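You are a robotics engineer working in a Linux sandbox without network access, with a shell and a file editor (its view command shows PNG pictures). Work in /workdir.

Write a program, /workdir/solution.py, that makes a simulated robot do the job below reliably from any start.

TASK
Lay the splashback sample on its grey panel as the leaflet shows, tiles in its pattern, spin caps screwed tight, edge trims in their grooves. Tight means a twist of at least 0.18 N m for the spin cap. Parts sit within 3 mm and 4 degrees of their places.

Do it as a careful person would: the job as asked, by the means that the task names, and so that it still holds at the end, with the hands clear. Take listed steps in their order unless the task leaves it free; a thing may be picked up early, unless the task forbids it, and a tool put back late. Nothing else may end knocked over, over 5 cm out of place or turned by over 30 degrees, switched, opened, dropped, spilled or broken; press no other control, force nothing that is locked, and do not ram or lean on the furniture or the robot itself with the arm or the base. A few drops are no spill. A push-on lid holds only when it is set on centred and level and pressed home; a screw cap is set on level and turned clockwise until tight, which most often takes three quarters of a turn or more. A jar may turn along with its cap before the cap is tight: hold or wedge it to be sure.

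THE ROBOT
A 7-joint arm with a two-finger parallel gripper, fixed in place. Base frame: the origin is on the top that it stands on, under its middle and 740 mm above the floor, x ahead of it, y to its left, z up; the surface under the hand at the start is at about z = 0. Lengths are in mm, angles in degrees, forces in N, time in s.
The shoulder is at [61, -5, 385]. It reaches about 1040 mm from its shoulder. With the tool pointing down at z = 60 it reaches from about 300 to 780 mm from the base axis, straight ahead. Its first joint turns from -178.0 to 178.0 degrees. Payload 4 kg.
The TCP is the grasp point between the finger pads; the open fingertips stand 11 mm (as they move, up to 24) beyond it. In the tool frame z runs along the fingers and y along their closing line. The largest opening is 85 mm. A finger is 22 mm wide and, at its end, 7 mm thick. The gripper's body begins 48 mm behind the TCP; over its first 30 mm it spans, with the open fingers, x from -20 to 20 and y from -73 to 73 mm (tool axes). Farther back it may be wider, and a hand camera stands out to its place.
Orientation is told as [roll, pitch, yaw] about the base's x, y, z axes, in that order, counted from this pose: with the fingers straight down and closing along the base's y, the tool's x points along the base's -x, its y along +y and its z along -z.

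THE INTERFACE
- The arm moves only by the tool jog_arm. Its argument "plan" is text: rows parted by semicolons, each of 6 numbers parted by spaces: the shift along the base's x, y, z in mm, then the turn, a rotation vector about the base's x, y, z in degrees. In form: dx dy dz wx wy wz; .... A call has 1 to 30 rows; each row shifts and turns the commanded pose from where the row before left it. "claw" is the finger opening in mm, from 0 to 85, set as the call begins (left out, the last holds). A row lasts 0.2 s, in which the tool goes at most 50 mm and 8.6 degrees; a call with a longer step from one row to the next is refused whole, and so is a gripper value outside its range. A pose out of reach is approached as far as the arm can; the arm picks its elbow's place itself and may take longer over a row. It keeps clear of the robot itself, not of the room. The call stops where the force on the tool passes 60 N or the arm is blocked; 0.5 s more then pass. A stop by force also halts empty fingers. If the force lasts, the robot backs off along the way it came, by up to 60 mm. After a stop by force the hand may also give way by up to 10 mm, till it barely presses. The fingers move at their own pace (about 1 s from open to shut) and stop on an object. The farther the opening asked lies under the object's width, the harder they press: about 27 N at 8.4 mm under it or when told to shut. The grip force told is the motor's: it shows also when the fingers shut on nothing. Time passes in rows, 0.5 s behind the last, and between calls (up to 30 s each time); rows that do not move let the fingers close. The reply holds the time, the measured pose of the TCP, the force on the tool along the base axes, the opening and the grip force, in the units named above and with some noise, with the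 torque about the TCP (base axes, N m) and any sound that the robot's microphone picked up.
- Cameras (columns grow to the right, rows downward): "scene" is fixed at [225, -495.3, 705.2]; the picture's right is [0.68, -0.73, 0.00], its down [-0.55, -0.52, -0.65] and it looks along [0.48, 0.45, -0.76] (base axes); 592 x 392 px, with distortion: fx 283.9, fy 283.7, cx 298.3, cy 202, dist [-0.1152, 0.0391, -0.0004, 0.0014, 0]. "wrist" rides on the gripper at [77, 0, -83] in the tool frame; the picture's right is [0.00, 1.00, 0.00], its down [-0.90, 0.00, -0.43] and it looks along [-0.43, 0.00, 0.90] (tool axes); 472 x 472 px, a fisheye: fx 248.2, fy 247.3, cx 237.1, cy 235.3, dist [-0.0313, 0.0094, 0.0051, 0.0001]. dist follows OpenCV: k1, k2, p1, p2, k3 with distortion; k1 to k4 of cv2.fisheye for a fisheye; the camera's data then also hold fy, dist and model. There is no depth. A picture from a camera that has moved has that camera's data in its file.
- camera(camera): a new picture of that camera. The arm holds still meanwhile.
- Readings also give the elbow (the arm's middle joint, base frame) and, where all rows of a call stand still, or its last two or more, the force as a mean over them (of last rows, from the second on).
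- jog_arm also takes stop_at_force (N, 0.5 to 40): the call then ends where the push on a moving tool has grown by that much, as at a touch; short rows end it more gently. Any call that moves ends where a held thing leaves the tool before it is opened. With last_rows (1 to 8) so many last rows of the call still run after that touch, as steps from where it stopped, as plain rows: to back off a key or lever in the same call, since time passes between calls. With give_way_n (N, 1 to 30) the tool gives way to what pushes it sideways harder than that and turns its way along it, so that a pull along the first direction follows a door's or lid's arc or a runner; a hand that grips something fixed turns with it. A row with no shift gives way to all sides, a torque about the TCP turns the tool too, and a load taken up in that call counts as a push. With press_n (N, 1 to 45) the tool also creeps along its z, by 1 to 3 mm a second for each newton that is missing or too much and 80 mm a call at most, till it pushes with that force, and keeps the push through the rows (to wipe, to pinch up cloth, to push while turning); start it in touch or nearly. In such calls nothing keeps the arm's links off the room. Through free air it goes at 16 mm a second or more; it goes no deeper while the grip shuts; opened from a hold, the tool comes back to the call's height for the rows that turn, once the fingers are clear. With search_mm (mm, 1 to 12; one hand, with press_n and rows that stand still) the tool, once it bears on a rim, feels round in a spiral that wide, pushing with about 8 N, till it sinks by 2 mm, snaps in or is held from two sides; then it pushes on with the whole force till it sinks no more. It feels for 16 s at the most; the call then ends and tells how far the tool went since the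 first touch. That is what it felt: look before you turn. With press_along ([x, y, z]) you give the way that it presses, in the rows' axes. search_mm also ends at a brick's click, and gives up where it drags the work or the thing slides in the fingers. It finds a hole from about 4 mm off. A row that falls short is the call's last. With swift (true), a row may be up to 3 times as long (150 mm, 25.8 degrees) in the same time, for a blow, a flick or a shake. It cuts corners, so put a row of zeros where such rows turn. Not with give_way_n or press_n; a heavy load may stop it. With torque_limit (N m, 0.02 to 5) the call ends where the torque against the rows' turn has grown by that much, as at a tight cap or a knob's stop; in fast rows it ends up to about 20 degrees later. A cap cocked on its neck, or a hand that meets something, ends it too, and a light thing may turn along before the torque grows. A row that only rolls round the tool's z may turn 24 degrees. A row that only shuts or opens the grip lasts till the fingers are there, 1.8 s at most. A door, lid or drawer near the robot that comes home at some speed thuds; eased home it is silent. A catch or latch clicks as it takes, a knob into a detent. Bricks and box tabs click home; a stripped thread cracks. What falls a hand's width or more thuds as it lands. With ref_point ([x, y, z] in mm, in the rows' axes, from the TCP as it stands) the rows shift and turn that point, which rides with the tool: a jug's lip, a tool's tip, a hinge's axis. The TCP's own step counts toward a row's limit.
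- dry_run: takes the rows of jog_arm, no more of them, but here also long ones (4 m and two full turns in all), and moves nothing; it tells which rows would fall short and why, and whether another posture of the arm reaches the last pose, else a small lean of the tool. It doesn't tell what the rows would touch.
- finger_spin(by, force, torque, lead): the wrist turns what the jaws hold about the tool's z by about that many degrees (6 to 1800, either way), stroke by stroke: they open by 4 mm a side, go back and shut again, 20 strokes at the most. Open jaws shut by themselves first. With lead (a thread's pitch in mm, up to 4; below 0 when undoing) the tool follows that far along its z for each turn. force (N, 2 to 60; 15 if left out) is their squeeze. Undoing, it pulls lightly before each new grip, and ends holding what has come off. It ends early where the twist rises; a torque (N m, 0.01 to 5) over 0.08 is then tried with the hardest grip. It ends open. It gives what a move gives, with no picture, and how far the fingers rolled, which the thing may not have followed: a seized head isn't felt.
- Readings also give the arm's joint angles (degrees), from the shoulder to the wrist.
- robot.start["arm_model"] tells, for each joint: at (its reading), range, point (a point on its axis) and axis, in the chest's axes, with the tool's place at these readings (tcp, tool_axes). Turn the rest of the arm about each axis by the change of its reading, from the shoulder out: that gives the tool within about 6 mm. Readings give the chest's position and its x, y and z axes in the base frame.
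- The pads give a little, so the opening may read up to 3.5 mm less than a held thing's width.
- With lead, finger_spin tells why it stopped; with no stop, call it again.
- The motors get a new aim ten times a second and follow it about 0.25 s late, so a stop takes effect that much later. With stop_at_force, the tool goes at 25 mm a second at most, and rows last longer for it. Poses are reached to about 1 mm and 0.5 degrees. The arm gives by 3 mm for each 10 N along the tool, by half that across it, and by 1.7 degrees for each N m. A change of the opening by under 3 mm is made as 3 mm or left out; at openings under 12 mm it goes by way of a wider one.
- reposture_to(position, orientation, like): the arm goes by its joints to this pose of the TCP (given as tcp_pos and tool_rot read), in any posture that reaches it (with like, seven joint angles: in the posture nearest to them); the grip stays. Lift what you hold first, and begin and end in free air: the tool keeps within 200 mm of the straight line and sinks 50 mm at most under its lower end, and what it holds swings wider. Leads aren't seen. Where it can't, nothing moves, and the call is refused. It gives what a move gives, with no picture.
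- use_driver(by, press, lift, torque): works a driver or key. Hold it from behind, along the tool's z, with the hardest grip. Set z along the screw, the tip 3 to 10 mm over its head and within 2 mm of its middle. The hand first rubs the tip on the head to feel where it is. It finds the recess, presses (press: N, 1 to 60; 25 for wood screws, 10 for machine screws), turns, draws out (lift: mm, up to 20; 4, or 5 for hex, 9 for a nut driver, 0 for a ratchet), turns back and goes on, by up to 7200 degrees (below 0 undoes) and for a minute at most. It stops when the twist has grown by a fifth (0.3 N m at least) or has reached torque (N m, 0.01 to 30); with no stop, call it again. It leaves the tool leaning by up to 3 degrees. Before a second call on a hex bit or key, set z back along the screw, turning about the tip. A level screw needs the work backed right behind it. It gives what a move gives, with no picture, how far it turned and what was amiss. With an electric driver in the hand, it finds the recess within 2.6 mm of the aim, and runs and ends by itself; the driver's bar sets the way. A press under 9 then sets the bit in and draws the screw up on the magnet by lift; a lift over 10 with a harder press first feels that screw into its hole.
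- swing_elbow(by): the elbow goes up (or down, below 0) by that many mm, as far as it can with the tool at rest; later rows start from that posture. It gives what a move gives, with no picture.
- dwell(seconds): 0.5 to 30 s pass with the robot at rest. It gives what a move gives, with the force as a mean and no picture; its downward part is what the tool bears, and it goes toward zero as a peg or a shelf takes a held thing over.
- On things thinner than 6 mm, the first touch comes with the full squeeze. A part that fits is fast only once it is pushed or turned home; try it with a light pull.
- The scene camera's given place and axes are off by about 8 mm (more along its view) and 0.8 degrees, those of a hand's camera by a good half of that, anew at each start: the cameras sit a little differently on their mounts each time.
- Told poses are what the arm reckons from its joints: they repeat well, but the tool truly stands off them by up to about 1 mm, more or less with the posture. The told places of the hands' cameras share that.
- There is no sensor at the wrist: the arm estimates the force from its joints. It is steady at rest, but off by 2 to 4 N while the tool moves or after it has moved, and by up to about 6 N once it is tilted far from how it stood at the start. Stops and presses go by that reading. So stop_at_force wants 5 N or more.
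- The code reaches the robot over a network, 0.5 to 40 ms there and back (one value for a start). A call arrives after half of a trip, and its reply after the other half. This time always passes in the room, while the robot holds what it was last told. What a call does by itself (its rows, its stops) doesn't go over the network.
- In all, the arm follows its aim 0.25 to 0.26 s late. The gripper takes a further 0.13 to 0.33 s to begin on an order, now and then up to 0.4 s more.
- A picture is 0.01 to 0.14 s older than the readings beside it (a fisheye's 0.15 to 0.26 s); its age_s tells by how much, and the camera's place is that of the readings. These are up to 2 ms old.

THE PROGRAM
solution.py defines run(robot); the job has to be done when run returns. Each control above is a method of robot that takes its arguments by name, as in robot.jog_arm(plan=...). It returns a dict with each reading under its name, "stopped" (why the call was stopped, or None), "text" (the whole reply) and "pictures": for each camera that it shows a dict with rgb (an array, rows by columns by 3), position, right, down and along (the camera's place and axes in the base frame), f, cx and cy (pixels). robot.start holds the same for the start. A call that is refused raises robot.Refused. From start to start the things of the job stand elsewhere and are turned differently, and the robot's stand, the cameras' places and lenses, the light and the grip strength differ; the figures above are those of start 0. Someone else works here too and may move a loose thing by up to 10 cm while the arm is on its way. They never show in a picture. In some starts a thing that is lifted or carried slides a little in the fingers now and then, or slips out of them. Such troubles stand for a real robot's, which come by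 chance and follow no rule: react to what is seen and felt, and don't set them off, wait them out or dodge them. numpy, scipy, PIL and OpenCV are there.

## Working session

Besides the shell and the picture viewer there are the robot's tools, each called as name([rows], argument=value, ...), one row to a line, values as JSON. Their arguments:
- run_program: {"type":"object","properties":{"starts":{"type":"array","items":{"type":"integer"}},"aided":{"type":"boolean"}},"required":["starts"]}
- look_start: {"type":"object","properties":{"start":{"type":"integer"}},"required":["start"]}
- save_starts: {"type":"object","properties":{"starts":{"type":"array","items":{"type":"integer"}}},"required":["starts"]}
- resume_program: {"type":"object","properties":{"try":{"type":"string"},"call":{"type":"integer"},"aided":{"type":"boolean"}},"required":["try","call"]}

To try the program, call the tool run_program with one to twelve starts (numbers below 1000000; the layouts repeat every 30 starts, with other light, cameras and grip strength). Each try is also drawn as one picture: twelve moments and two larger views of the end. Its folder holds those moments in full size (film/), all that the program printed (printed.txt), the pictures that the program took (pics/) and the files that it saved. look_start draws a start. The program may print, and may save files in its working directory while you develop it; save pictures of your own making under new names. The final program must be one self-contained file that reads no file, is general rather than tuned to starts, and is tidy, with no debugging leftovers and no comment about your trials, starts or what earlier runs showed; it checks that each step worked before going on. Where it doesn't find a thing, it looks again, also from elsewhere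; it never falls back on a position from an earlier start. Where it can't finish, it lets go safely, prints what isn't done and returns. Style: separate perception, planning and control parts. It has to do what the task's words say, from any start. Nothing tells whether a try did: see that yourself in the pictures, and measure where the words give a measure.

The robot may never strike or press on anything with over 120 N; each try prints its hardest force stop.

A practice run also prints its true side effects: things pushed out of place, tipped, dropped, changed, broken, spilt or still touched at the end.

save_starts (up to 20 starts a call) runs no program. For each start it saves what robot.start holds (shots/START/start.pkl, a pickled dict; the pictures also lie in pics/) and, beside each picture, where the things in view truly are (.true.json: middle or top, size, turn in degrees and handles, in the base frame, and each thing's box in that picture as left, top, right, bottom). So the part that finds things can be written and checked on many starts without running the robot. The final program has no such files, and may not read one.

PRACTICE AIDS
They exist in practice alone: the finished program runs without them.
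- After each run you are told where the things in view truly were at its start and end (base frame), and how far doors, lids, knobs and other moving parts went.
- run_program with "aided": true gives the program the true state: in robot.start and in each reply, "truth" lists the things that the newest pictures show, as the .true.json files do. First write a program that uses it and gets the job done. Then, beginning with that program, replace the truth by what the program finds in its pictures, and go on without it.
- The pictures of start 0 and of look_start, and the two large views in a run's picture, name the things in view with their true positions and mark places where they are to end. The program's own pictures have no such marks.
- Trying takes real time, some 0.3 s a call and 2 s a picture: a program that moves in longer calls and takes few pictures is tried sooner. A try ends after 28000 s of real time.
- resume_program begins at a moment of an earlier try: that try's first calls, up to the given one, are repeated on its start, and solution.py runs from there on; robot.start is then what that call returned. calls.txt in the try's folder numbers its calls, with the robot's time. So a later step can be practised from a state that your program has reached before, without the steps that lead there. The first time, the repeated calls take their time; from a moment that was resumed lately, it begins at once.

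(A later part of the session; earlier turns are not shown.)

```bash
cd /workdir && cat src/m_grasp.py src/n_plan.py
```

```text
Grasp = collections.namedtuple("Grasp", "H width cost exact")       # H is the tool's pose in the part's frame
Stop = collections.namedtuple("Stop", "tool way posture opening")   # `way` leads from the tool's pose to that of the posture
Transfer = collections.namedtuple("Transfer", "part grasp pick place goal target cost")
Drag = collections.namedtuple("Drag", "part stop shift")
SLIGHT, STEEP = (0, -10, 10, -20, 20, -32, 32), (-44, 44, -52, 52, -60, 60)


def grasp_family(frames, width, spots, leans, exact=False):
    """Grasps that close along y of a frame and come from its z side, leaning about the closing line.

    A spot is (shift along x, depth of the pads' lowest corner under the frame, cost). Only the
    exact grasps serve to fit a part into the sample; the others serve to turn it over.
    """
    for F, flip, lean, (shift, depth, cost) in itertools.product(frames, (0, 180), leans, spots):
        R = turn(Z, flip) @ turn(Y, lean) @ TOOL_DOWN
        reach = (depth - 11 * abs(R[2, 0])) / -R[2, 2]
        yield Grasp(F @ pose(X * shift + R[:, 2] * (reach - fingertip(width)), R), width, cost + abs(shift) / 20, exact)


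def blindness(shape, H):
    """A cost for holding a part so that the camera sees it at a grazing angle, or sees neither of its ends."""
    eye, axis = apply(H, CAMERA), H[:3, :3] @ CAMERA_AXIS
    elevation = np.degrees(np.arcsin(unit(eye - shape.middle)[2]))
    end = np.array([np.sign(H[0, 0]) * shape.points[:, 0].max(), 0, shape.points[:, 2].max()])
    return max(0, 45 - elevation) / 8 + 2.0 * (unit(end - eye) @ axis < np.cos(np.radians(49)))


@functools.lru_cache(None)
def grasps_of(shape):
    on_side, over = pose(R=turn(Y, 90)), pose(R=turn(X, 180))
    if shape is POST:
        straight, diagonal = ([flat_pose(0, 0, 31, yaw + a) for a in (0, 90)] for yaw in (0, 45))
        lying = [flat_pose(0, 0, 27, yaw) @ on_side for yaw in range(0, 360, 90)]
        families = [grasp_family(diagonal, 12.5, [(0, 12, 0)], SLIGHT + (-45, 45), True),
                    grasp_family(straight, 14, [(0, 12, 0.8)], SLIGHT + (-45, 45), True),
                    grasp_family(lying, 14, [(0, 7, 0), (-4, 5.5, 1), (4, 7, 1)], STEEP + (-32, 32))]
    elif shape is CAP:
        standing = [flat_pose(0, 0, 15, yaw) for yaw in range(0, 180, 15)]
        around = [pose(shape.middle, turn(Z, yaw) @ turn(Y, a)) for yaw in range(0, 180, 30) for a in range(0, 360, 15) if yaw == 0 or a % 90 == 45]
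        families = [grasp_family(standing, 27.3, [(0, 8, 0), (0, 4, 0.5)], SLIGHT, True),
                    grasp_family(around, 27.3, [(0, 4, 0), (0, 1, 1)], [0])]
    elif shape is TILE:
        spots = [(shift, depth, cost) for shift in (0, -14, 14, -28, 28) for depth, cost in ((7.5, 0), (5.5, 0.3))]
        families = [grasp_family([pose(Z * TILE_HEIGHT)], 50, spots, SLIGHT, True),
                    grasp_family([pose(Z * TILE_HEIGHT), over], 50, [(shift, 8, 0.5) for shift in (0, -20, 20, -36, 36)], STEEP + (-32, 32))]
    else:
        shifts = (0, -15, 15, -30, 30, -45, 45)
        sides = [pose((0, 0, TRIM_HEIGHT / 2), turn(X, a)) for a in (90, -90)]
        families = [grasp_family([pose(Z * TRIM_HEIGHT)], 12, [(shift, 8, 0) for shift in shifts], SLIGHT, True),
                    grasp_family([pose(Z * TRIM_HEIGHT), pose(Z * TONGUE) @ over], 12, [(shift, 13, 0.5) for shift in shifts], (-20, 20, -32, 32, -44, 44)),
                    grasp_family(sides, TRIM_HEIGHT, [(shift, 4.5, 0) for shift in shifts], (-20, 20, -32, 32, -44, 44))]
    grasps = []
    for grasp in itertools.chain(*families):
        points = apply(inverse(grasp.H), shape.points)
        if all(box.distance(points).min() > 5 for box in hand_boxes(grasp.width)[-5:]):
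            grasps.append(grasp._replace(cost=grasp.cost + grasp.exact * blindness(shape, grasp.H)))
    return grasps


def lookalikes(shape, T):
    """The poses in which a part looks just as it does at T."""
    step = 90 if shape is POST else 15 if shape is CAP else 180
    return [T @ flat_pose(0, 0, 0, yaw) for yaw in range(0, 360, step)]


def lean_of(tools):
    return np.degrees(np.arccos(np.clip(-tools[..., 2, 2], -1, 1)))


class Goal:
    """Where a part may be set down: poses with their costs, and the height from which it comes down.

    The fingertips stay above `floor`, so the part may have to be let go a little above its target.
    A goal with no slot is just a place to put the part down, to be taken again with another grasp.
    """

    def __init__(self, targets, rise, floor=0.0, slot=None):
        self.targets, self.costs = np.reshape([T for T, _ in targets], (-1, 4, 4)), np.array([cost for _, cost in targets])
        self.rise, self.floor, self.slot = rise, floor, slot

    def tools(self, targets, grasp):
        tools = targets @ grasp.H
        tips = Box.CORNERS * (11, grasp.width / 2 + 7.3, 0) + Z * fingertip(grasp.width)
        tools[..., 2, 3] = np.maximum(tools[..., 2, 3], self.floor - np.min(tools[..., 2, :3] @ tips.T, -1))
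        return tools


class Slot:
    """A place in the sample, for a part of some kind; `local` is its pose on the panel.

    `entry` is the height above it at which the part first meets the sample. `cell` is a tile's column and row.
    """

    def __init__(self, name, kind, local, entry, cell=(0, 0)):
        self.name, self.kind, self.local, self.entry, self.cell = name, kind, local, entry, cell
        self.shape = KIT[kind][0]
        # A trim hides its groove, so it is sighted from beside it. A cap is in when it rests on its thread.
        self.aside = pose(unit(local[:3, 3] * (1, 1, 0)).round() * 14 * ("trim" in kind))
        self.slack = 22.0 if kind == "cap" else 1.2 if "trim" in kind else 2.7
        along = [(0, 0, 0), (0.9, 0, 0), (-0.9, 0, 0), (0, 0, 0.3), (0, 0, -0.3)]
        around = [(0.3 * cell[0], 0.3 * cell[1], 0), (0, 0, 0), (0.8, 0, 0), (-0.8, 0, 0), (0, 0.8, 0), (0, -0.8, 0)]
        self.tries = along if "trim" in kind else around         # offsets x, y, yaw in the place's axes

    def goal(self, panel):
        """Where the arm cannot stand upright, a near tile is let go with its outer edge raised."""
        hinge, row = pose(Y * 25), self.cell[1]
        targets = [(T, tip / 3) for tip in ((0, 4, 8, 12, 16) if row < 0 else (0,))
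                   for T in lookalikes(self.shape, panel @ self.local @ hinge @ pose(R=turn(X, -tip)) @ inverse(hinge))]
        return Goal(targets, self.entry + 25, panel[2, 3] + 0.5 + TILE_HEIGHT * abs(row), self)

    def offset(self, T, panel):
        """How far a part at the pose T is off this place: shift and rotation vector in the place's axes."""
        local = inverse(panel @ self.local) @ T
        return min((difference(np.eye(4), like) for like in lookalikes(self.shape, local)), key=lambda d: np.linalg.norm(d[3:]))

    def holds(self, T, panel, lenience=1.0):
        """Whether a part at the pose T sits well in this place."""
        d = self.offset(T, panel)
        return np.linalg.norm(d[:3]) < 2.6 * lenience and np.linalg.norm(d[3:5 if self.shape is CAP else 6]) < 3.5 * lenience

    def within_reach(self, T, panel):
        """Whether a part at the pose T gets into this place without being lifted: a cap by turning, a tile by pushing."""
        d = self.offset(T, panel)
        aside, tilt = np.hypot(*apply(inverse(panel @ self.local) @ T, self.shape.middle)[:2]), np.hypot(*d[3:5])
        if self.shape is CAP:
            return aside < 7 and d[2] < self.slack + 3 and tilt < 25
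        if self.shape is TILE:
            return (aside < 14 and abs(d[2]) < 1.5 and tilt < 2 and abs(d[5]) < 12) or (aside < 4 and d[2] < 15 and tilt < 18 and abs(d[5]) < 4)
        return self.holds(T, panel)

    def correction(self, T, panel):
        """The push that a tile at the pose T still needs, as (point, direction, run-up); None if it sits well.

        One that is stuck between its posts is pressed down, and one that stands out on an open side is pushed toward them.
        """
        place, half = panel @ self.local, TILE.boxes[0].half
        local = nudged(np.eye(4), self.offset(T, panel))
        spots = lattice((-30, 0, 30), (-8, 0, 8), [TILE_HEIGHT])
        rise = apply(local, spots)[:, 2] - TILE_HEIGHT
        if rise.max() > 1.5:
            return apply(place, spots[np.argmax(rise - np.abs(spots[:, :2]).sum(1) / 60)] - Z * 2), -Z, rise.max() + 9
        for axis in np.flatnonzero(self.cell):
            out, side = np.eye(3)[axis] * self.cell[axis], np.eye(3)[1 - axis]
            corners = apply(local, [out * half + s * side * half for s in (-1, 1)]) @ out - half[axis]
            if corners.max() > (1.8 if axis == 1 and self.cell[1] < 0 else 0.9):
                along = np.clip(corners[1] - corners[0], -1, 1) * 0.45 * half[1 - axis]
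                return apply(place, out * (half[axis] - 0.3) + side * along + Z * 2.5), -place[:3, :3] @ out, corners.max() + 5
        return None


def slots_for(pattern):
    """All places, in the leaflet's order."""
    columns, rows = {0: "centre", -1: "left", 1: "right"}, {0: "middle", 1: "far", -1: "near"}
    corners = {f"{rows[np.sign(y)]} {columns[np.sign(x)]}": (x, y) for x, y in POCKETS}
    standing = POST_HEIGHT - POCKET_DEPTH
    return [Slot(f"{name} post", "post", pose((*at, -POCKET_DEPTH)), POCKET_DEPTH) for name, at in corners.items()] \
        + [Slot(f"{rows[j]} {columns[i]} tile", pattern[i, j], pose((*PITCH * (i, j), 0)), standing, (i, j)) for j in rows for i in columns] \
        + [Slot(f"{name} cap", "cap", pose((*at, TILE_HEIGHT)), standing - TILE_HEIGHT) for name, at in corners.items()] \
        + [Slot("long trim", "long trim", pose((*LONG_GROOVE, -TONGUE)), TILE_HEIGHT)] \
        + [Slot(f"{columns[np.sign(x)]} trim", "short trim", flat_pose(x, y, -TONGUE, 90), TILE_HEIGHT) for x, y in SHORT_GROOVES]


PICK_RISE, EASY, REGRASP = 50.0, 9.0, 4.0       # the last two are costs: of a plain transfer, and of putting a part down on the way
ON_END = (turn(Y, 90), turn(Y, -90))


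class Planner:
    """Chooses how to take a part so that it can also be set down where it has to go."""

    def __init__(self, router):
        self.router, self.kinematics, self.room = router, router.kinematics, router.room

    def plausible(self, tools):
        """A quick test of tool poses: the wrist is within reach and well above the table, and the jaws are not on edge."""
        wrist = tools[:, :3, 3] - self.kinematics.hand * tools[:, :3, 2]
        reach = np.linalg.norm(wrist - self.kinematics.shoulder, axis=1)
        return (wrist[:, 2] > 150) & (tools[:, 2, 2] < -0.1) & (np.abs(tools[:, 2, 1]) < 0.55) \
            & (reach > 225) & (reach < self.kinematics.upper + self.kinematics.fore)

    def reach(self, tools, ways, near):
        """For each tool pose the cost of getting there from the end of its way, and the posture at that end."""
        cost, postures, usable = np.full(len(tools), np.inf), np.zeros((len(tools), 7)), self.plausible(tools)
        if usable.any():
            ends = tools.copy()
            ends[:, :3, 3] += ways
            (low, low_strain), (high, high_strain) = (self.kinematics.postures(T[usable]) for T in (tools, ends))
            travel = np.abs(high - np.broadcast_to(near, postures.shape)[usable, None]) @ JOINT_COST
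            total = np.maximum(low_strain, high_strain) + travel + (np.abs(high - low).max(2) / 25) ** 3
            pick = np.arange(len(total)), total.argmin(1)
            links = self.kinematics.links(np.r_[low[pick], high[pick]])
            room = np.min([box.distance(links).min(1) for box in self.room.furniture()], 0).reshape(2, -1).min(0)
            cost[usable], postures[usable] = np.where(room > ARM_RADIUS + 20, total[pick], np.inf), high[pick]
        return cost, postures

    @staticmethod
    def ways(tools, rise, tall):
        """The hand comes down in the plane of its pads; to a part that stands on end it comes along its fingers."""
        ways = Z - tools[:, :3, 1] * tools[:, 2, 1, None]
        return np.where(np.reshape(tall, (-1, 1)), -tools[:, :3, 2] * 70, ways * rise / np.maximum(ways[:, 2:], 0.5))

    def stop(self, part, width, tool, way, posture, extras, least):
        """The stop with the widest opening, by one of the extras, that leaves the hand room, and its cost; None if there is no room."""
        obstacles = self.room.obstacles(part)
        for extra in extras:
            opening = min(85, round(width + extra))
            points = apply(tool, np.r_[hand_points(opening, 5.0), hand_points(round(width), 8.0)])
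            tips = points[:, 2] < tool[2, 3] + 5
            room = min(clearance(points[tips] if tips.any() else points, obstacles, 5),
                       *(clearance(points[~tips] + way * share, obstacles, 9) - 4 for share in (0, 0.5, 1)))
            if room >= least:
                return Stop(tool, way, posture, opening), (5 - room) / 5 + (extras[0] - extra) / 12
        return None, np.inf

    def picks(self, part, T, near, grasps=None):
        """The ways to take the part from the pose T, as (cost, grasp, stop)."""
        rising = np.concatenate([apply(shifted(T, Z * rise), part.shape.points) for rise in (8, 30, PICK_RISE)])
        above = ROBOT_STAND + [box for other in self.room.loose() if other is not part for box in other.boxes()]
        if clearance(rising, above) < -2:
            return []
        grasps = grasps or grasps_of(part.shape)
        tools = T @ np.array([grasp.H for grasp in grasps])
        ways = self.ways(tools, PICK_RISE, part.shape.stands_tall(T))
        costs, postures = self.reach(tools, ways, near)
        found = []
        for n in np.flatnonzero(np.isfinite(costs)):
            stop, tightness = self.stop(part, grasps[n].width, tools[n], ways[n], postures[n], (22, 12, 7), 1.0)
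            tried = sum(np.all(np.less(apart(grasps[n].H, other.H), (10, 15))) for other in part.tried)
            found += [(costs[n] + lean_of(tools[n]) / 20 + tightness + grasps[n].cost + 1.5 * tried, grasps[n], stop)] if stop else []
        return found

    def transfers(self, part, picks, goal, count=1):
        """The cheapest few transfers to different targets of the goal that begin with one of the picks."""
        picks = [pick for pick in picks if pick[1].exact or not goal.slot]
        if not picks or not len(goal.targets):
            return []
        tools = np.concatenate([goal.tools(goal.targets, grasp) for _, grasp, _ in picks])
        which, where = np.divmod(np.arange(len(tools)), len(goal.targets))
        drop = tools[:, 2, 3] - np.concatenate([goal.targets @ grasp.H for _, grasp, _ in picks])[:, 2, 3]
        costs = np.array([cost for cost, _, _ in picks])[which] + goal.costs[where] + drop / 3 + lean_of(tools) / (10 if goal.slot else 20)
        likely = [n for n in np.argsort(costs + 1e3 * ~self.plausible(tools))[:1500]]
        tools, which, where = tools[likely], which[likely], where[likely]
        ways = self.ways(tools, goal.rise, np.array([part.shape.stands_tall(T) for T in goal.targets])[where])
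        extra, postures = self.reach(tools, ways, np.array([stop.posture for _, _, stop in picks])[which])
        costs, best = costs[likely] + extra, {}
        for n in np.argsort(costs)[:min(200, np.isfinite(costs).sum())]:
            if sum(other.cost <= costs[n] for other in best.values()) >= count:
                break
            if where[n] not in best or costs[n] < best[where[n]].cost:
                _, grasp, pick = picks[which[n]]
                place, tightness = self.stop(part, grasp.width, tools[n], ways[n], postures[n], (10, 6) if goal.slot else (16, 8), 0.2)
                if place and (where[n] not in best or costs[n] + tightness < best[where[n]].cost):
                    best[where[n]] = Transfer(part, grasp, pick, place, goal, goal.targets[where[n]], costs[n] + tightness)
        return sorted(best.values(), key=lambda transfer: transfer.cost)[:count]

    def parking(self, part, turns):
        """A goal of free level places at a handy distance, with the part turned in one of the given ways."""
        heights, shape, targets = self.room.heights(part), part.shape, []
        spots = apply(self.room.leaflet, lattice(range(-450, 451, 25), range(-375, -24, 25), [0]))
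        handy, count = (570, 7) if shape.stands_tall(pose(R=turns[0])) else (480, 4)
        costs = np.abs(np.hypot(*spots[:, :2].T) - handy) / 80 + np.linalg.norm(spots - part.middle, axis=1) / 500
        for R, yaw in itertools.product(turns, range(0, 360, 30)):
            R = turn(Z, yaw + yaw_of(self.room.leaflet)) @ R
            bounds = Box(pose(R=R), np.ptp(shape.points, axis=0) / 2)
            chosen = []
            for margin in (40, 20):
                under = heights(spots[:, None] + bounds.grown(margin * (np.abs(R[2]) < 0.5)).surface(9.0))
                level = (np.ptp(under, axis=1) < 0.5) & (under[:, 0] <= TRAY_TOP)
                for n in np.flatnonzero(level)[np.argsort(costs[level])]:
                    if len(chosen) < count and all(np.linalg.norm(spots[n] - spots[m]) > 70 for m in chosen):
                        chosen.append(n)
                        targets.append((shape.resting(R, *spots[n, :2], under[n, 0]), costs[n] + (40 - margin) / 20))
        return Goal(targets, PICK_RISE)

    def unloading(self, part, grasp, here):
        """A goal at which a part can be put down as it is held: upright, or else so that it sinks as little as can be."""
        hanging = [turn(Y, lean) @ TOOL_DOWN @ grasp.H[:3, :3].T for lean in range(-70, 71, 10)]
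        hanging.sort(key=lambda R: (R @ part.shape.middle)[2] - np.min(part.shape.points @ R[2]) - 20 * R[2, 2])
        goals = (self.parking(part, [R]) for R in [np.eye(3)] + hanging)
        return next((goal for goal in goals if self.transfers(part, [(0, grasp, here)], goal)), None)

    def retaking(self, part, targets, near):
        """For each pose of a trim that stands on end, a rough cost of taking it by its middle for the groove."""
        holds = np.array([grasp.H for grasp in grasp_family([pose(Z * TRIM_HEIGHT)], 12, [(0, 8, 0)], (-20, 20))])
        tools = (targets[:, None] @ holds).reshape(-1, 4, 4)
        return self.reach(tools, self.ways(tools, 0, True), near)[0].reshape(-1, len(holds)).min(1, initial=50)

    def direct(self, part, T, goal, near):
        exact = [grasp for grasp in grasps_of(part.shape) if grasp.exact]
        return next(iter(self.transfers(part, self.picks(part, T, near, exact), goal)), None)

    def next_transfer(self, part, goal, near):
        """The transfer that brings the part to the goal or, if that is awkward, to where it can be taken better; None if there is none."""
        best = self.direct(part, part.T, goal, near)
        if best and best.cost < EASY:
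            return best
        picks, is_trim = self.picks(part, part.T, near), part.shape in (SHORT_TRIM, LONG_TRIM)
        for turns in ([np.eye(3)], ON_END) if is_trim else ([np.eye(3)],):
            places = self.parking(part, turns)
            if turns is ON_END:
                places.costs += self.retaking(part, places.targets, near)
            for step in self.transfers(part, picks, places, 6 if turns is ON_END else 2):
                then = self.direct(part, step.target, goal, step.place.posture)
                cost = REGRASP * (1 + 2 * is_trim) + 0.3 * step.cost + then.cost if then else np.inf
                if cost < (best.cost if best else np.inf):
                    best = step._replace(cost=cost)
        if not best and part.T[2, 2] < -0.5:        # upside down: a quarter turn comes first
            best = next(iter(self.transfers(part, picks, self.parking(part, ON_END))), None)
        return best

    def aside(self, part, near):
        """A transfer that just brings the part into the open; None if there is none."""
        return next(iter(self.transfers(part, self.picks(part, part.T, near), self.parking(part, [resting_turn(part.T)]))), None)

    def drag(self, part, near):
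        """A short slide under the shut fingertips, after which a flat part can be taken; None if there is none."""
        points, obstacles = apply(part.T, part.shape.points), self.room.obstacles(part)
        top = np.r_[part.middle[:2], points[np.hypot(*(points - part.middle)[:, :2].T) < 12, 2].max()]
        room = min(clearance(points + Z * 2.5, obstacles), 1) - 0.7
        for distance, heading in itertools.product((25, 50, 75, 105), (90, 270, 60, 120, 240, 300, 30, 150, 210, 330, 0, 180)):
            shift = unit(part.T[:3, 0] * (1, 1, 0)) @ turn(Z, heading) * distance
            if all(clearance(points + Z * 2.5 + shift * share, obstacles) > room for share in np.linspace(0.1, 1, 10)) \
                    and len(self.picks(part, shifted(part.T, shift), near)) > 8:
                stop = self.push(part, top, -Z, 10, near, shift)
                if stop:
                    return Drag(part, stop, shift)
        return None

    def freeing(self, parts, near):
        """A step that makes room round one of the parts: a neighbour is carried off, or else something flat is slid; None if there is none."""
        points = np.concatenate([apply(part.T, part.shape.points) for part in parts])
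        gaps = {other: clearance(points + Z * 100, [box.moved(pose(Z * 100)) for box in other.boxes()]) for other in self.room.loose()}
        close = sorted((other for other in gaps if other not in parts and gaps[other] < 16), key=gaps.get)
        flat = [part for part in parts + close if part.shape not in (POST, CAP) and np.ptp(part.shape.points @ part.T[2, :3]) < 30]
        steps = itertools.chain((self.aside(part, near) for part in parts + close), (self.drag(part, near) for part in flat))
        return next(filter(None, steps), None)

    def next_step(self, slot, near):
        """The next transfer or drag toward filling the slot; None if there is none. What lies loose on the panel is seen to first."""
        room, goal = self.room, slot.goal(self.room.panel)
        for part in filter(room.on_panel, room.loose()):
            step = (part.kind == slot.kind and self.next_transfer(part, goal, near)) or self.aside(part, near)
            if step or clearance(apply(room.panel @ slot.local, slot.shape.points), part.boxes()) < 0:
                return step or self.freeing([part], near)
        parts = room.loose(slot.kind)
        easiest = min(filter(None, (self.direct(part, part.T, goal, near) for part in parts)), key=lambda plan: plan.cost, default=None)
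        steps = (self.next_transfer(part, goal, near) for part in ([easiest.part] if easiest else parts))
        return next(filter(None, steps), None) or (self.freeing(parts, near) if parts else None)

    def strokes(self, cap, near):
        """How to turn a cap that will sit at the pose `cap`: the stop at which each stroke begins, and the stroke's angle."""
        options = list(itertools.product(grasp_family([pose(Z * CAP_HEIGHT)], 27.3, [(0, 13, 0)], (0, -8, 8, -16, 16, -24, 24, -32, 32, -40, 40)),
                                         range(0, 180, 15), (120, 90, 60)))
        tools = np.array([[cap @ flat_pose(0, 0, 0, yaw - sweep * share) @ grasp.H for share in (0, 0, 0.33, 0.67, 1)] for grasp, yaw, sweep in options])
        tools[:, 0, 2, 3] += PICK_RISE
        q, strain = (a.reshape(tools.shape[:2] + a.shape[1:]) for a in self.kinematics.postures(tools))
        jumps = np.abs(np.diff(q, axis=1)) / (25, 25, 25, 25, 35, 25, 65)
        total = strain.max(1) + np.sum(jumps.max(3) ** 3, 1) + np.abs(q[:, 0] - near) @ JOINT_COST
        costs = total.min(1) + lean_of(tools[:, 1]) / 5 + np.array([(120 - sweep) / 40 for _, _, sweep in options])
        for n in np.argsort(costs)[:np.isfinite(costs).sum()]:
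            posture, on_post = q[n, 0, total[n].argmin()], [part for part in self.room.parts if np.hypot(*(part.T - cap)[:2, 3]) < 6]
            stops = [self.stop(on_post, 27.3, tool, Z * PICK_RISE, posture, (10,), 2.0)[0] for tool in tools[n, 1:]]
            if all(stops):
                return stops[0], options[n][2]
        return None, 0

    def push(self, part, point, direction, run_up, near, onward=np.zeros(3)):
        """The stop from which the shut fingertips, moved by run_up along the direction, just reach the point; None if there is none.

        From there they must also have room to go on by the shift `onward`.
        """
        heading, options = yaw_of(part.T) if direction[2] else np.degrees(np.arctan2(direction[1], direction[0])), []
        for yaw, ahead, aside in itertools.product((0, 90, 180, 270), (0, -15, -30, 15, 30), (0, -15, 15, -30, 30, -45, 45)):
            R = turn(Z, heading) @ turn(Y, -ahead) @ turn(X, aside) @ turn(Z, yaw) @ TOOL_DOWN
            points = hand_points(0, 2.0) @ R.T
            points = points[points[:, 2] < points[:, 2].min() + TILE_HEIGHT - 2.5]
            front = points[points @ direction > np.max(points @ direction) - 0.3].mean(0)
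            options.append(pose(point - direction * run_up - np.r_[front[:2], points[:, 2].min()], R))
        tools = np.array(options)
        costs, postures = self.reach(tools, Z * PICK_RISE, near)
        costs += lean_of(tools) / 8
        for n in np.argsort(costs)[:np.isfinite(costs).sum()]:
            stop, _ = self.stop(None, 0, tools[n], Z * PICK_RISE, postures[n], (0,), 1.0)
            ends = np.array([shifted(tools[n], direction * run_up + onward * share) for share in (0, 0.5, 1)])
            if stop and np.isfinite(self.kinematics.postures(ends)[1].min(1)).all() \
                    and all(self.stop(part, 0, end, stop.way, stop.posture, (0,), 0.0)[0] for end in ends):
                return stop
        return None
```

```bash
cd /workdir && cat src/k_kin.py src/l_route.py src/p_arm.py src/x_exp.py src/z_run.py; cat tr.sh mk.sh e5.py e6.py mkr.py dev.py
```

```text
class Kinematics:
    """Joint angles for tool poses, one answer for each place of the elbow and flip of the wrist."""
    SWIVELS = np.array([0, 15, -15, 30, -30, 45, -45, 60, -60, 75, -75], float)
    MAST = np.array([-55.0, 172.0])        # the upright pole on the robot's own foot plate

    def __init__(self, start):
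        model, chest = start["arm_model"], np.array(start["chest position"])
        self.axes, self.points = unit(model["axis"]), np.array(model["point"]) + chest
        self.at, self.limits = np.array(model["at"]), np.array(model["range"])
        self.tool = pose(np.array(model["tcp"]) + chest, np.array(model["tool_axes"]).T)
        tool, joints = self.forward(np.zeros((1, 7)))
        self.shoulder = np.r_[joints[0, 0, :2], joints[0, 1, 2]]
        self.upper, self.fore, self.hand = np.diff(np.r_[joints[0, [1, 3, 5], 2], tool[0, 2, 3]])

    def forward(self, q):
        """Tool poses and a point on each joint for the rows of joint angles q."""
        R, p, joints = np.tile(np.eye(3), (len(q), 1, 1)), np.zeros((len(q), 3)), []
        for axis, point, change in zip(self.axes, self.points, (q - self.at).T):
            joints.append(R @ point + p)
            R = R @ Rotation.from_rotvec(np.outer(change, axis), degrees=True).as_matrix()
            p = joints[-1] - R @ point
        T = np.tile(np.eye(4), (len(q), 1, 1))
        T[:, :3, :3], T[:, :3, 3] = R @ self.tool[:3, :3], R @ self.tool[:3, 3] + p
        return T, np.stack(joints, 1)

    def links(self, q):
        """Points along the middle of the arm, from above the shoulder to the flange."""
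        joints = self.forward(q)[1][:, [1, 3, 5, 6]]
        share = np.array([0.25, 0.5, 0.75, 1])[:, None]
        return (joints[:, :-1, None] * (1 - share) + joints[:, 1:, None] * share).reshape(len(q), -1, 3)[:, 1:]

    def _solve(self, wrist, R, swivel, flip):
        reach = np.linalg.norm(wrist - self.shoulder, axis=1)
        line = unit(wrist - self.shoulder)
        side = unit(np.cross(Z, line))
        rise = np.arccos(np.clip((self.upper ** 2 + reach ** 2 - self.fore ** 2) / (2 * self.upper * reach), -1, 1))
        out = np.cos(swivel)[:, None] * np.cross(line, side) + np.sin(swivel)[:, None] * side
        upper = np.cos(rise)[:, None] * line + np.sin(rise)[:, None] * out
        fore = unit(line * reach[:, None] - upper * self.upper)
        ahead = np.where(np.sum(upper[:, :2] * line[:, :2], 1) < 0, -1, 1)
        q1, q2 = np.arctan2(ahead * upper[:, 1], ahead * upper[:, 0]), ahead * np.arccos(upper[:, 2])
        arm = Rotation.from_euler("ZY", np.c_[q1, q2])
        local = arm.inv().apply(fore)
        q3, q4 = np.arctan2(local[:, 1], local[:, 0]), np.arccos(np.clip(local[:, 2], -1, 1))
        W = (arm * Rotation.from_euler("ZY", np.c_[q3, q4])).inv().as_matrix() @ R @ turn(Z, 180)
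        q5, q6 = np.arctan2(flip * W[:, 1, 2], flip * W[:, 0, 2]), flip * np.arccos(np.clip(W[:, 2, 2], -1, 1))
        q7 = np.arctan2(flip * W[:, 2, 1], -flip * W[:, 2, 0])
        return np.degrees(np.c_[q1, q2, -q3, q4, -q5, q6, -q7])

    def postures(self, tools):
        """Joint angles (poses, choices, 7) and the strain of each, which is infinite where out of reach."""
        tools, choices = np.reshape(tools, (-1, 4, 4)), 2 * len(self.SWIVELS)
        T = np.repeat(tools, choices, 0)
        swivel = np.tile(np.radians(self.SWIVELS), 2 * len(tools))
        flip = np.tile(np.repeat([1, -1], len(self.SWIVELS)), len(tools))
        wrist = T[:, :3, 3] - self.hand * T[:, :3, 2]
        q = self._solve(wrist, T[:, :3, :3], swivel, flip)
        q = self._solve(2 * wrist - self.forward(q)[1][:, 5], T[:, :3, :3], swivel, flip)
        room = np.minimum(q - self.limits[:, 0], self.limits[:, 1] - q)
        strain = np.sum(np.clip(1 - room / [30, 20, 30, 6, 35, 20, 35], 0, None) ** 2, 1) * 4
        wrist_freedom = np.hypot(np.sin(np.radians(q[:, 5])), 0.4 * np.cos(np.radians(q[:, 4])))
        strain += 8 * np.clip(1 - wrist_freedom / 0.45, 0, None) ** 2 + 2 * np.clip(1 - np.abs(q[:, 1]) / 15, 0, None)
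        strain += 1.3 * np.abs(swivel) + 0.5 * (flip < 0) + np.clip(1 - q[:, 3] / 25, 0, None) * 3
        strain[np.any(room < [5, 5, 5, 1, 8, 4, 8], 1) | (q[:, 3] < 10)] = np.inf
        mast = np.linalg.norm(self.links(q)[..., :2] - self.MAST, axis=2).min(1)
        strain += np.where(mast < 110, np.inf, 2 * np.clip((170 - mast) / 60, 0, None) ** 2)
        return q.reshape(-1, choices, 7), strain.reshape(-1, choices)



@functools.lru_cache(None)
def hand_points(gap, step):
    boxes = hand_boxes(gap)
    return np.concatenate([box.surface(step if box.high[2] > -15 else 2.5 * step) for box in boxes])


ARM_RADIUS = 65.0
JOINT_COST = np.array([1, 1, 1.5, 1, 1.5, 1.5, 0.7]) / 200


class Router:
    """Finds postures for tool poses, and ways between them that keep clear of the room."""

    def __init__(self, kinematics, room):
        self.kinematics, self.room = kinematics, room

    def options(self, tools, near):
        """For each tool pose its cheapest posture, coming from the joint angles `near`, and the cost."""
        q, strain = self.kinematics.postures(tools)
        cost = strain + np.abs(q - near) @ JOINT_COST
        pick = np.arange(len(q)), cost.argmin(1)
        return q[pick], cost[pick]

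    def clearances(self, q, body):
        """For each row of joint angles, the clearance of the arm and of the points `body` on its tool."""
        obstacles, tall = self.room.obstacles(), self.room.tall_things()
        for tool, link in zip(self.kinematics.forward(q)[0], self.kinematics.links(q)):
            yield min(clearance(apply(tool, body), obstacles), clearance(link, tall, 100) - ARM_RADIUS)

    def _clear(self, way, body):
        """Whether the way keeps its distance from all things; near its ends it may be as close as the ends are."""
        q = np.concatenate([np.linspace(a, b, int(np.abs(b - a).max() / 3) + 2) for a, b in zip(way, way[1:])])
        first, last = self.clearances(q[[0, -1]], body)
        steps = np.arange(len(q))
        gain = 2 * np.maximum(steps - 1.5, 0)
        needed = np.minimum(22, np.minimum(first - 2 + gain, last - 2 + gain[::-1]))
        order = np.argsort(steps % 4, kind="stable")
        return all(gap >= least for gap, least in zip(self.clearances(q[order], body), needed[order]))

    def _via(self, q, height, radius=None):
        """A posture near q with the tool at least so high, and upright at that distance from the base if one is given; as a list."""
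        T = self.kinematics.forward(q[None])[0][0]
        if not radius and T[2, 3] >= height:
            return []
        T = shifted(T, Z * max(0, height - T[2, 3]))
        if radius:
            T = pointing_down(unit(T[:3, 3] * (1, 1, 0)) * radius + Z * T[2, 3], np.degrees(np.arctan2(-T[0, 1], T[1, 1])))
        found, cost = self.options(T, q)
        return [found[0]] if np.isfinite(cost[0]) else []

    def _exit(self, q, body):
        """The postures that lead from q to where the hand is free to rise: out from under the robot's foot plate, if need be."""
        T = self.kinematics.forward(q[None])[0][0]
        steps = [turn(Z, a) @ unit(T[:3, 3] * (1, 1, 0)) * d for d in (35, 70, 110) for a in (0, 40, -40, 80, -80)]
        found, cost = self.options(np.array([shifted(T, step + Z * 4) for step in steps]), q)
        ways = [[q]] + [[q, out] for out in found[np.isfinite(cost)]]
        return next((way for way in ways if self._clear(way + (self._via(way[-1], 200) or way[-1:]), body)), [q])

    def _ways(self, a, b, body):
        yield [a, b]
        leave, arrive = self._exit(a, body), self._exit(b, body)[::-1]
        a, b = leave[-1], arrive[0]
        for shares, radii in (((), [None]), ((0.5,), (400, 480)), ((0, 1), [400]), ((0, 0.5, 1), (400, 340, 480))):
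            for height, radius in itertools.product((110, 160, 230, 320, 400), radii):
                middle = [q for share in shares for q in self._via(a + (b - a) * share, height, radius)]
                yield leave + self._via(a, height) + middle + self._via(b, height) + arrive

    def route(self, a, b, body):
        """Postures that lead from a to b in short legs, or None."""
        for way in self._ways(a, b, body):
            if self._clear(way, body):
                legs = [(p, q) for p, q in zip(way, way[1:]) if np.abs(q - p).max() > 0.01]
                return [stop for p, q in legs for stop in np.linspace(p, q, int(np.abs(q - p)[:6].max() / 70) + 2)[1:]]
        return None

    def viewpoints(self, point, height, near, body, yaws=None):
        """Postures that put the camera about `height` over the point, with the tool near one of the yaws; the best first."""
        outward = unit((point - self.kinematics.shoulder) * (1, 1, 0))
        tools, penalty = [], []
        for turned, rise, out, lean in itertools.product(range(-150, 181, 30), (0, 50, 110), (0, 70, -70, 150), (0, 20)):
            yaw = turned + (yaws[0] if yaws else 0)
            R = turn(np.cross(Z, outward), lean) @ turn(Z, yaw) @ TOOL_DOWN
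            tools.append(pose(point + Z * (height + rise) + outward * out - R @ CAMERA, R))
            off = min(abs((yaw - wanted + 180) % 360 - 180) for wanted in yaws or [yaw])
            penalty.append(rise / 35 + abs(out) / 50 + lean / 12 + off / 25)
        q, cost = self.options(np.array(tools), near)
        cost += penalty
        return (q[k] for k in np.argsort(cost) if np.isfinite(cost[k]) and next(self.clearances(q[k, None], body)) >= 22)


# ========================================================================= control

class Trouble(Exception):
    """A step did not go as planned."""


class Arm:
    """The robot's controls. `aim` is the commanded pose, to which the rows of a jog add.

    `part` is what the hand holds and `grasp` how; every move checks that it is still there.
    """

    def __init__(self, robot, router):
        self.robot, self.router, self.state = robot, router, robot.start
        self.aim, self.optics = self.tool, Optics()
        self.part = self.grasp = None

    @property
    def tool(self):
        return pose(self.state["tcp_pos"], Rotation.from_euler("xyz", self.state["tool_rot"], degrees=True).as_matrix() @ TOOL_DOWN)

    @property
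    def joints(self):
        return np.array(self.state["joint angles"], float)

    @property
    def gap(self):
        return float(np.clip(self.state["finger_gap"], 0, 85))

    @property
    def body(self):
        """Points on the hand and on what it holds, in the tool frame."""
        hand = hand_points(round(self.gap), 11.0)
        return np.r_[hand, apply(inverse(self.grasp.H), self.part.shape.points[::3])] if self.part else hand

    def command(self, name, **arguments):
        """Run a control; returns why it was stopped, or None."""
        self.state = getattr(self.robot, name)(**arguments)
        if self.state["stopped"]:
            self.aim = self.tool
        if self.part and self.gap < self.grasp.width - 4:
            self.part = None
            raise Trouble("the part slipped out of the fingers")
        return self.state["stopped"]

    def follow(self, poses, step=20.0, turn_step=6.0, **options):
        """Move through the poses in straight lines, by at most so much a row; returns why it was stopped, or None."""
        rows = []
        for a, b in zip([self.aim] + poses, poses):
            distance, angle = apart(a, b)
            count = int(max(distance / step, angle / turn_step) + 0.999) or 1
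            rows += [(difference(a, b) / count, between(a, b, (k + 1) / count)) for k in range(count)]
        for first in range(0, len(rows), 30):
            batch = rows[first:first + 30]
            self.aim = batch[-1][1]
            stopped = self.command("jog_arm", plan=";".join(" ".join("%.3f" % v for v in row) for row, _ in batch), **options)
            if stopped:
                return stopped
        return None

    def move(self, *poses, step=15.0):
        if self.follow(list(poses), step):
            raise Trouble("the hand was stopped")

    def home_in(self, T):
        """Come down to the pose T, always by the same way, so that the joints' lag can be made up for."""
        aim = T
        for _ in range(4):
            self.move(nudged(aim, np.array([2, 2, 7, 0, 0, 1.0])), shifted(aim, Z * 5), aim, step=4.0)
            error = difference(self.tool, T)
            if np.linalg.norm(error[:2]) < 0.25 and abs(error[5]) < 0.15:
                return
            aim = nudged(aim, error)

    def feel(self, way, force=7.0, step=3.0):
        """Move along the way; returns whether the tool met something. A stop counts if a second push gets no farther."""
        end, stopped_at = shifted(self.aim, way), None
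        while self.follow([end], step, stop_at_force=force):
            if stopped_at is not None and apart(stopped_at, self.tool)[0] < 2:
                return True
            stopped_at = self.tool
        return False

    def wiggle_in(self, width):
        """Press down and feel round in a spiral till the held part sinks; then take the pressure off."""
        self.command("jog_arm", plan="0 0 0 0 0 0;0 0 0 0 0 0", press_n=12.0, search_mm=width, press_along=[0, 0, -1])
        self.aim = self.tool

    def wipe(self, shift):
        """Move by the level shift while pressing down."""
        self.follow([self.aim, self.aim, self.aim, self.aim, shifted(self.aim, shift)], 3.0, press_n=10.0, press_along=[0, 0, -1])
        self.aim = self.tool

    def grip(self, gap):
        self.follow([self.aim], claw=float(np.clip(gap, 0, 85)))

    def let_go(self, gap):
        self.part = None
        self.grip(gap)

    def travel(self, postures):
        """Go by the joints to the first of the postures to which there is a clear way."""
        for goal in itertools.islice(postures, 5):
            route = self.router.route(self.joints, goal, self.body)
            try:
                for q in route or []:
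                    self.aim = self.router.kinematics.forward(q[None])[0][0]
                    angles = Rotation.from_matrix(self.aim[:3, :3] @ TOOL_DOWN).as_euler("xyz", degrees=True)
                    if self.command("reposture_to", position=self.aim[:3, 3].tolist(), orientation=angles.tolist(), like=q.tolist()):
                        raise Trouble("the arm was stopped on its way")
            except self.robot.Refused:
                self.aim = self.tool
                continue
            if route is not None:
                return
        raise Trouble("there is no clear way")

    def look(self):
        self.command("dwell", seconds=0.5)
        return View(self.robot.camera(camera="wrist")["pictures"]["wrist"], self.tool, round(self.gap), self.optics)

    def look_at(self, point, height, yaws=None):
        self.travel(self.router.viewpoints(np.array(point, float), height, self.joints, self.body, yaws))
        return self.look()

import re, pickle, time, traceback, base64, zlib
LOG=[]; TAG=['']; OUT=open('trace.txt','w'); NCALL=[0]
def trace(*a):
    print('#',*[('%.2f'%x if isinstance(x,(float,np.floating)) else x) for x in a],file=OUT,flush=True)
def look(self):
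    self.command("dwell", seconds=0.5)
    o=self.robot.camera(camera="wrist"); NCALL[0]+=1
    LOG.append(dict(pic=o['pictures']['wrist'],state={k:v for k,v in self.state.items() if k not in('pictures','truth')},tag=TAG[0],truth=o.get('truth'),call=NCALL[0]))
    print('   pic',len(LOG)-1,file=OUT)
    return View(o["pictures"]["wrist"], self.tool, round(self.gap), self.optics)
Arm.look=look
_command=Arm.command
def command(self,name,**k):
    NCALL[0]+=1
    try: r=_command(self,name,**k)
    except self.robot.Refused as e:
        print('   REFUSED',name,np.round(k.get('position',0)),np.round(k.get('like',0)),e,file=OUT); raise
    s=self.state; extra=[l for l in s['text'].split('\n') if l.split(':')[0].strip() not in ('t','tcp_pos','tool_rot','force','torque','finger_gap','grip_force','joint angles','elbow','chest position','chest axes','')]
    if name!='dwell' or 'heard' in s['text']: print('  ',NCALL[0],name[:4],s['t'],s['tcp_pos'],s['tool_rot'],'F',s['force'],'M',s['torque'][2],'g',s['finger_gap'],s['grip_force'],np.round(s['joint angles']).astype(int).tolist() if name[0]=='r' else '',{a:b for a,b in k.items() if a not in('plan','position','orientation','like')} or '',r or '',re.sub(r'joints allow.*?\]|mean force.*?\]|the commanded pose.*?got\.?','',' '.join(extra))[:420],file=OUT,flush=True)
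    return r
Arm.command=command
np.set_printoptions(precision=2,suppress=True,linewidth=170)
def snap(job):
    r=job.room
    return dict(panel=r.panel,leaflet=r.leaflet,trays=[T for _,T in r.trays],parts=[(p.kind,p.T,p.score,p.slot and p.slot.name) for p in r.parts],mount=job.arm.optics.mount,grey=job.arm.optics.grey,kinds=[s.kind for s in job.slots],call=NCALL[0],aim=job.arm.aim)
PAT={(-1, -1): 'green', (-1, 0): 'cream', (-1, 1): 'blue', (0, -1): 'cream', (0, 0): 'blue', (0, 1): 'green', (1, -1): 'blue', (1, 0): 'green', (1, 1): 'cream'}
def restore(job,S):
    r=job.room; r.panel,r.leaflet,r.unexplored=S['panel'],S['leaflet'],0.0; r.trays=list(zip((TILE_TRAY,PARTS_TRAY),S['trays'])); job.slots=slots_for(PAT)
    job.arm.optics.mount,job.arm.optics.grey=S['mount'],S['grey']; job.arm.aim=S['aim']; NCALL[0]=S['call']; r.parts=[]
    for k,T,sc,sl in S['parts']:
        p=Part(k,T,sc); p.slot=next((s for s in job.slots if s.name==sl),None); r.parts.append(p)
SNAPS={}
def dump(job):
    pickle.dump(dict(log=LOG,snaps=SNAPS,**snap(job)),open('log.pkl','wb'))

def true_near(p,name=""):
    name="tile" if name in COLOURS else name
    tr=LOG[-1].get('truth') or []
    c=[t for t in tr if name in t['name']]
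    if not c: return None
    t=min(c,key=lambda t:np.linalg.norm(np.array(t['centre'])-p)); return 'T%s y%d t%d'%(t['centre'],t['yaw'],t['tilt']) if np.linalg.norm(np.array(t['centre'])-p)<60 else None
def resumed(robot,call=None):
    st=dict(robot.start); st.update(SNAP['start'])
    class P:
        start=st; Refused=robot.Refused
        def __getattr__(s,n): return getattr(robot,n)
    if 'tcp_pos' not in st: st.update({k:v for k,v in robot.dwell(seconds=0.5).items() if k!='pictures'})
    job=Job(P()); restore(job,SNAP)
    if call: job.arm.aim=job.arm.tool; NCALL[0]=call
    return job
def mark(job,slot):
    name=slot.name if slot else 'end'; TAG[0]=name; SNAPS.setdefault(name,snap(job)); SNAPS[NCALL[0]]=snap(job); trace('=====',name,NCALL[0])
def main(robot,job=None):
    try:
        if job: job.assemble()
        else:
            job=Job(robot); TAG[0]='high'; job.find_work(); TAG[0]='cal'; job.calibrate(); TAG[0]='survey'; job.survey(); prepare(job); job.assemble()
    except Trouble as t: print('Giving up',t); trace('GIVING UP',t)
    except Exception: traceback.print_exc(file=OUT); print(traceback.format_exc()[-200:])
    try: job.finish()
    except Exception: traceback.print_exc(file=OUT); print(traceback.format_exc()[-200:])
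    dump(job)
def prepare(job): pass


def run(robot):
    job = Job(robot)
    try:
        job.work()
    except Trouble as trouble:
        print(f"Giving up: {trouble}.")
    job.finish()
#!/bin/bash
# tr.sh run start : the trace without moves
grep -h "^#\|REFUSED\|Error" /workdir/runs/$1_start$2/trace.txt | grep -v "${3:-^# sight\|^# panel\|^# truth}" | cut -c3-${4:-170}
#!/bin/bash
cd /workdir; cat src/[a-w]_*.py src/x_exp.py $1 > solution.py; python3 -c "import ast;ast.parse(open('solution.py').read())"
def run(robot): main(robot)

TCP={31: [398.6, -212.8, 256.0], 20: [492.5, 181.7, 297.1], 33: [503.8, -204.9, 322.4], 27: [393.6, 231.7, 272.4]}
def prepare(job):
    s=[k for k,v in TCP.items() if np.linalg.norm(np.array(v)-job.arm.robot.start['tcp_pos'])<2]; s=s[0] if s else None
    trace('experiment',s)
    if s in (31,27): job.slots=[x for x in job.slots if 'trim' in x.name]
    if s==33:
        job.slots=[x for x in job.slots if x.name in ('far left post','far left cap','far right post','far right cap')]
        for p in job.room.loose('cap'):
            trace('cap',p.middle,tilt_of(p.T))
            if tilt_of(p.T)<10: p.T=p.T@pose(Z*CAP_HEIGHT,turn(Y,180))
        job.room.parts=[p for p in job.room.parts if p.kind!='cap' or tilt_of(p.T)>170]
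def run(robot): main(robot)
# mkr.py run start snapname expfile : builds solution.py with an embedded snapshot
import sys,pickle,base64,zlib,glob,subprocess
run,s,name,exp=sys.argv[1:5]
R=pickle.load(open(f'/workdir/runs/{run}_start{s}/log.pkl','rb')); S=R['snaps'][name] if name!='end' else {k:v for k,v in R.items() if k not in('log','snaps')}
st=pickle.load(open(f'/workdir/shots/{int(s)%30}/start.pkl','rb'))
S['start']=R.get('start') or {k:st[k] for k in('arm_model','chest position')}
print('call',S['call'])
open('/workdir/_r.py','w').write('SNAP=pickle.loads(zlib.decompress(base64.b64decode(%r)))\n'%base64.b64encode(zlib.compress(pickle.dumps(S)))+open(exp).read())
subprocess.run(['/workdir/mk.sh','_r.py'])
import glob,pickle,json,time,sys
from util import rd,save,mont,bright,grid,cam,Cam,load
exec(''.join(open(f).read() for f in sorted(glob.glob('/workdir/src/[a-w]_*.py'))))
np.set_printoptions(precision=2,suppress=True,linewidth=170)
def toolT(s): return pose(s['tcp_pos'],Rotation.from_euler('xyz',s['tool_rot'],degrees=True).as_matrix()@TOOL_DOWN)
def mkview(l,o): return View(l['pic'],toolT(l['state']),round(min(85,l['state']['finger_gap'])),o)
NOM=pose([77.2,0,-83.1],np.array([[0,1,0],[-0.9027,0,-0.4303],[-0.4303,0,0.9027]]).T)
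def fview(path,gap=85,mount=np.eye(4)):
    d=json.load(open(path+'.json')); d['rgb']=rd(path+'.png'); o=Optics(); o.mount=mount; v=View(d,np.eye(4),gap,o); return View(d,v.told@inverse(NOM),gap,o)
def draw(view,items,k=3,crop=None,g=0.7,pad=25):
    im=cv2.resize(bright(view.rgb.astype(np.uint8),g),None,fx=k,fy=k,interpolation=cv2.INTER_CUBIC); allp=[]
    for shape,T in items:
        e=shape.visible(inverse(T)[:3,:3]@view.pose[:3,3]+inverse(T)[:3,3]); p=view.project(apply(T,e[:,0])); allp.append(p)
        for u in (p+0.5)*k-0.5:
            if 0<=u[0]<im.shape[1]-1 and 0<=u[1]<im.shape[0]-1: im[int(round(u[1])),int(round(u[0]))]=(0,255,0) if k<5 else (0,255,0); cv2.circle(im,(int(round(u[0])),int(round(u[1]))),1 if k>4 else 0,(0,255,0),-1)
    if crop:
        c=(np.mean([allp[0].min(0),allp[0].max(0)],0)*k).astype(int) if len(allp[0]) else np.array([236*k]*2); h=crop*k//2
        im=cv2.copyMakeBorder(im,h,h,h,h,0); c=np.clip(c,0,472*k-1); im=im[c[1]:c[1]+2*h,c[0]:c[0]+2*h]
    return im
def ortho(view,T,x,y,res):
    a,b=np.meshgrid(np.arange(x[0],x[1],res),np.arange(y[1],y[0],-res))
    return np.clip(cv2.remap(view.rgb,view.project(apply(T,np.stack([a,b,0*a],-1))).astype(np.float32),None,cv2.INTER_CUBIC),0,255).astype(np.uint8)
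def getrun(s,run=None):
    d=sorted(glob.glob(f'/workdir/runs/{run or "*"}_start{s}/log.pkl'))[-1]; R=pickle.load(open(d,'rb'))
    o=R['optics']=Optics(); o.mount=R.get('mount',np.eye(4)); R['views']=[mkview(l,o) for l in R['log']]
    for v,l in zip(R['views'],R['log']): v.tag=l['tag']
    if 'grey' in R: o.grey=R['grey']
    elif 'panel' in R: o.grey=chroma(shade([v for v in R['views'] if v.tag=='cal'],apply(R['panel'],lattice(range(-140,141,10),range(-70,71,10),[0]))))
    return R
def truth(s):
    out={}
    for c in ('scene','wrist'):
        for t in json.load(open(f'/workdir/shots/{s%30}/pics/000_{c}.true.json'))['things']: out[(t['name'],tuple(t['centre']))]=t
    return list(out.values())
def mosaic(V,T,x,y,res):
    a,b=np.meshgrid(np.arange(x[0],x[1],res),np.arange(y[1],y[0],-res)); P=apply(T,np.stack([a,b,0*a],-1)); out=np.zeros(a.shape+(3,),np.uint8); best=np.full(a.shape,1e9)
    for v in V:
        px=v.project(P).astype(np.float32); d=np.linalg.norm(P-v.pose[:3,3],axis=-1)+1e6*(cv2.remap(v.clear,px,None,cv2.INTER_LINEAR)<0.99); m=d<best; best[m]=d[m]
        out[m]=np.clip(cv2.remap(v.rgb,px,None,cv2.INTER_CUBIC),0,255)[m]
    return out
def jobat(run,s,key):
    R=pickle.load(open(f'/workdir/runs/{run}_start{s}/log.pkl','rb')); S=R['snaps'][key] if key is not None else R
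    st=pickle.load(open(f'/workdir/shots/{int(s)%30}/start.pkl','rb'))
    class P: start=st
    job=Job(P()); r=job.room; r.panel,r.leaflet,r.unexplored=S['panel'],S['leaflet'],0.0; r.trays=list(zip((TILE_TRAY,PARTS_TRAY),S['trays']))
    job.slots=slots_for({(-1, -1): 'green', (-1, 0): 'cream', (-1, 1): 'blue', (0, -1): 'cream', (0, 0): 'blue', (0, 1): 'green', (1, -1): 'blue', (1, 0): 'green', (1, 1): 'cream'})
    job.arm.optics.mount,job.arm.optics.grey=S['mount'],S['grey']
    for k,T,sc,sl in S['parts']:
        p=Part(k,T,sc); p.slot=next((x for x in job.slots if x.name==sl),None); r.parts.append(p)
    job.log=R['log']; job.view=lambda i: mkview(R['log'][i],job.arm.optics)
    return job
def trace(*a): print('#',*[('%.2f'%x if isinstance(x,(float,np.floating)) else x) for x in a])
```

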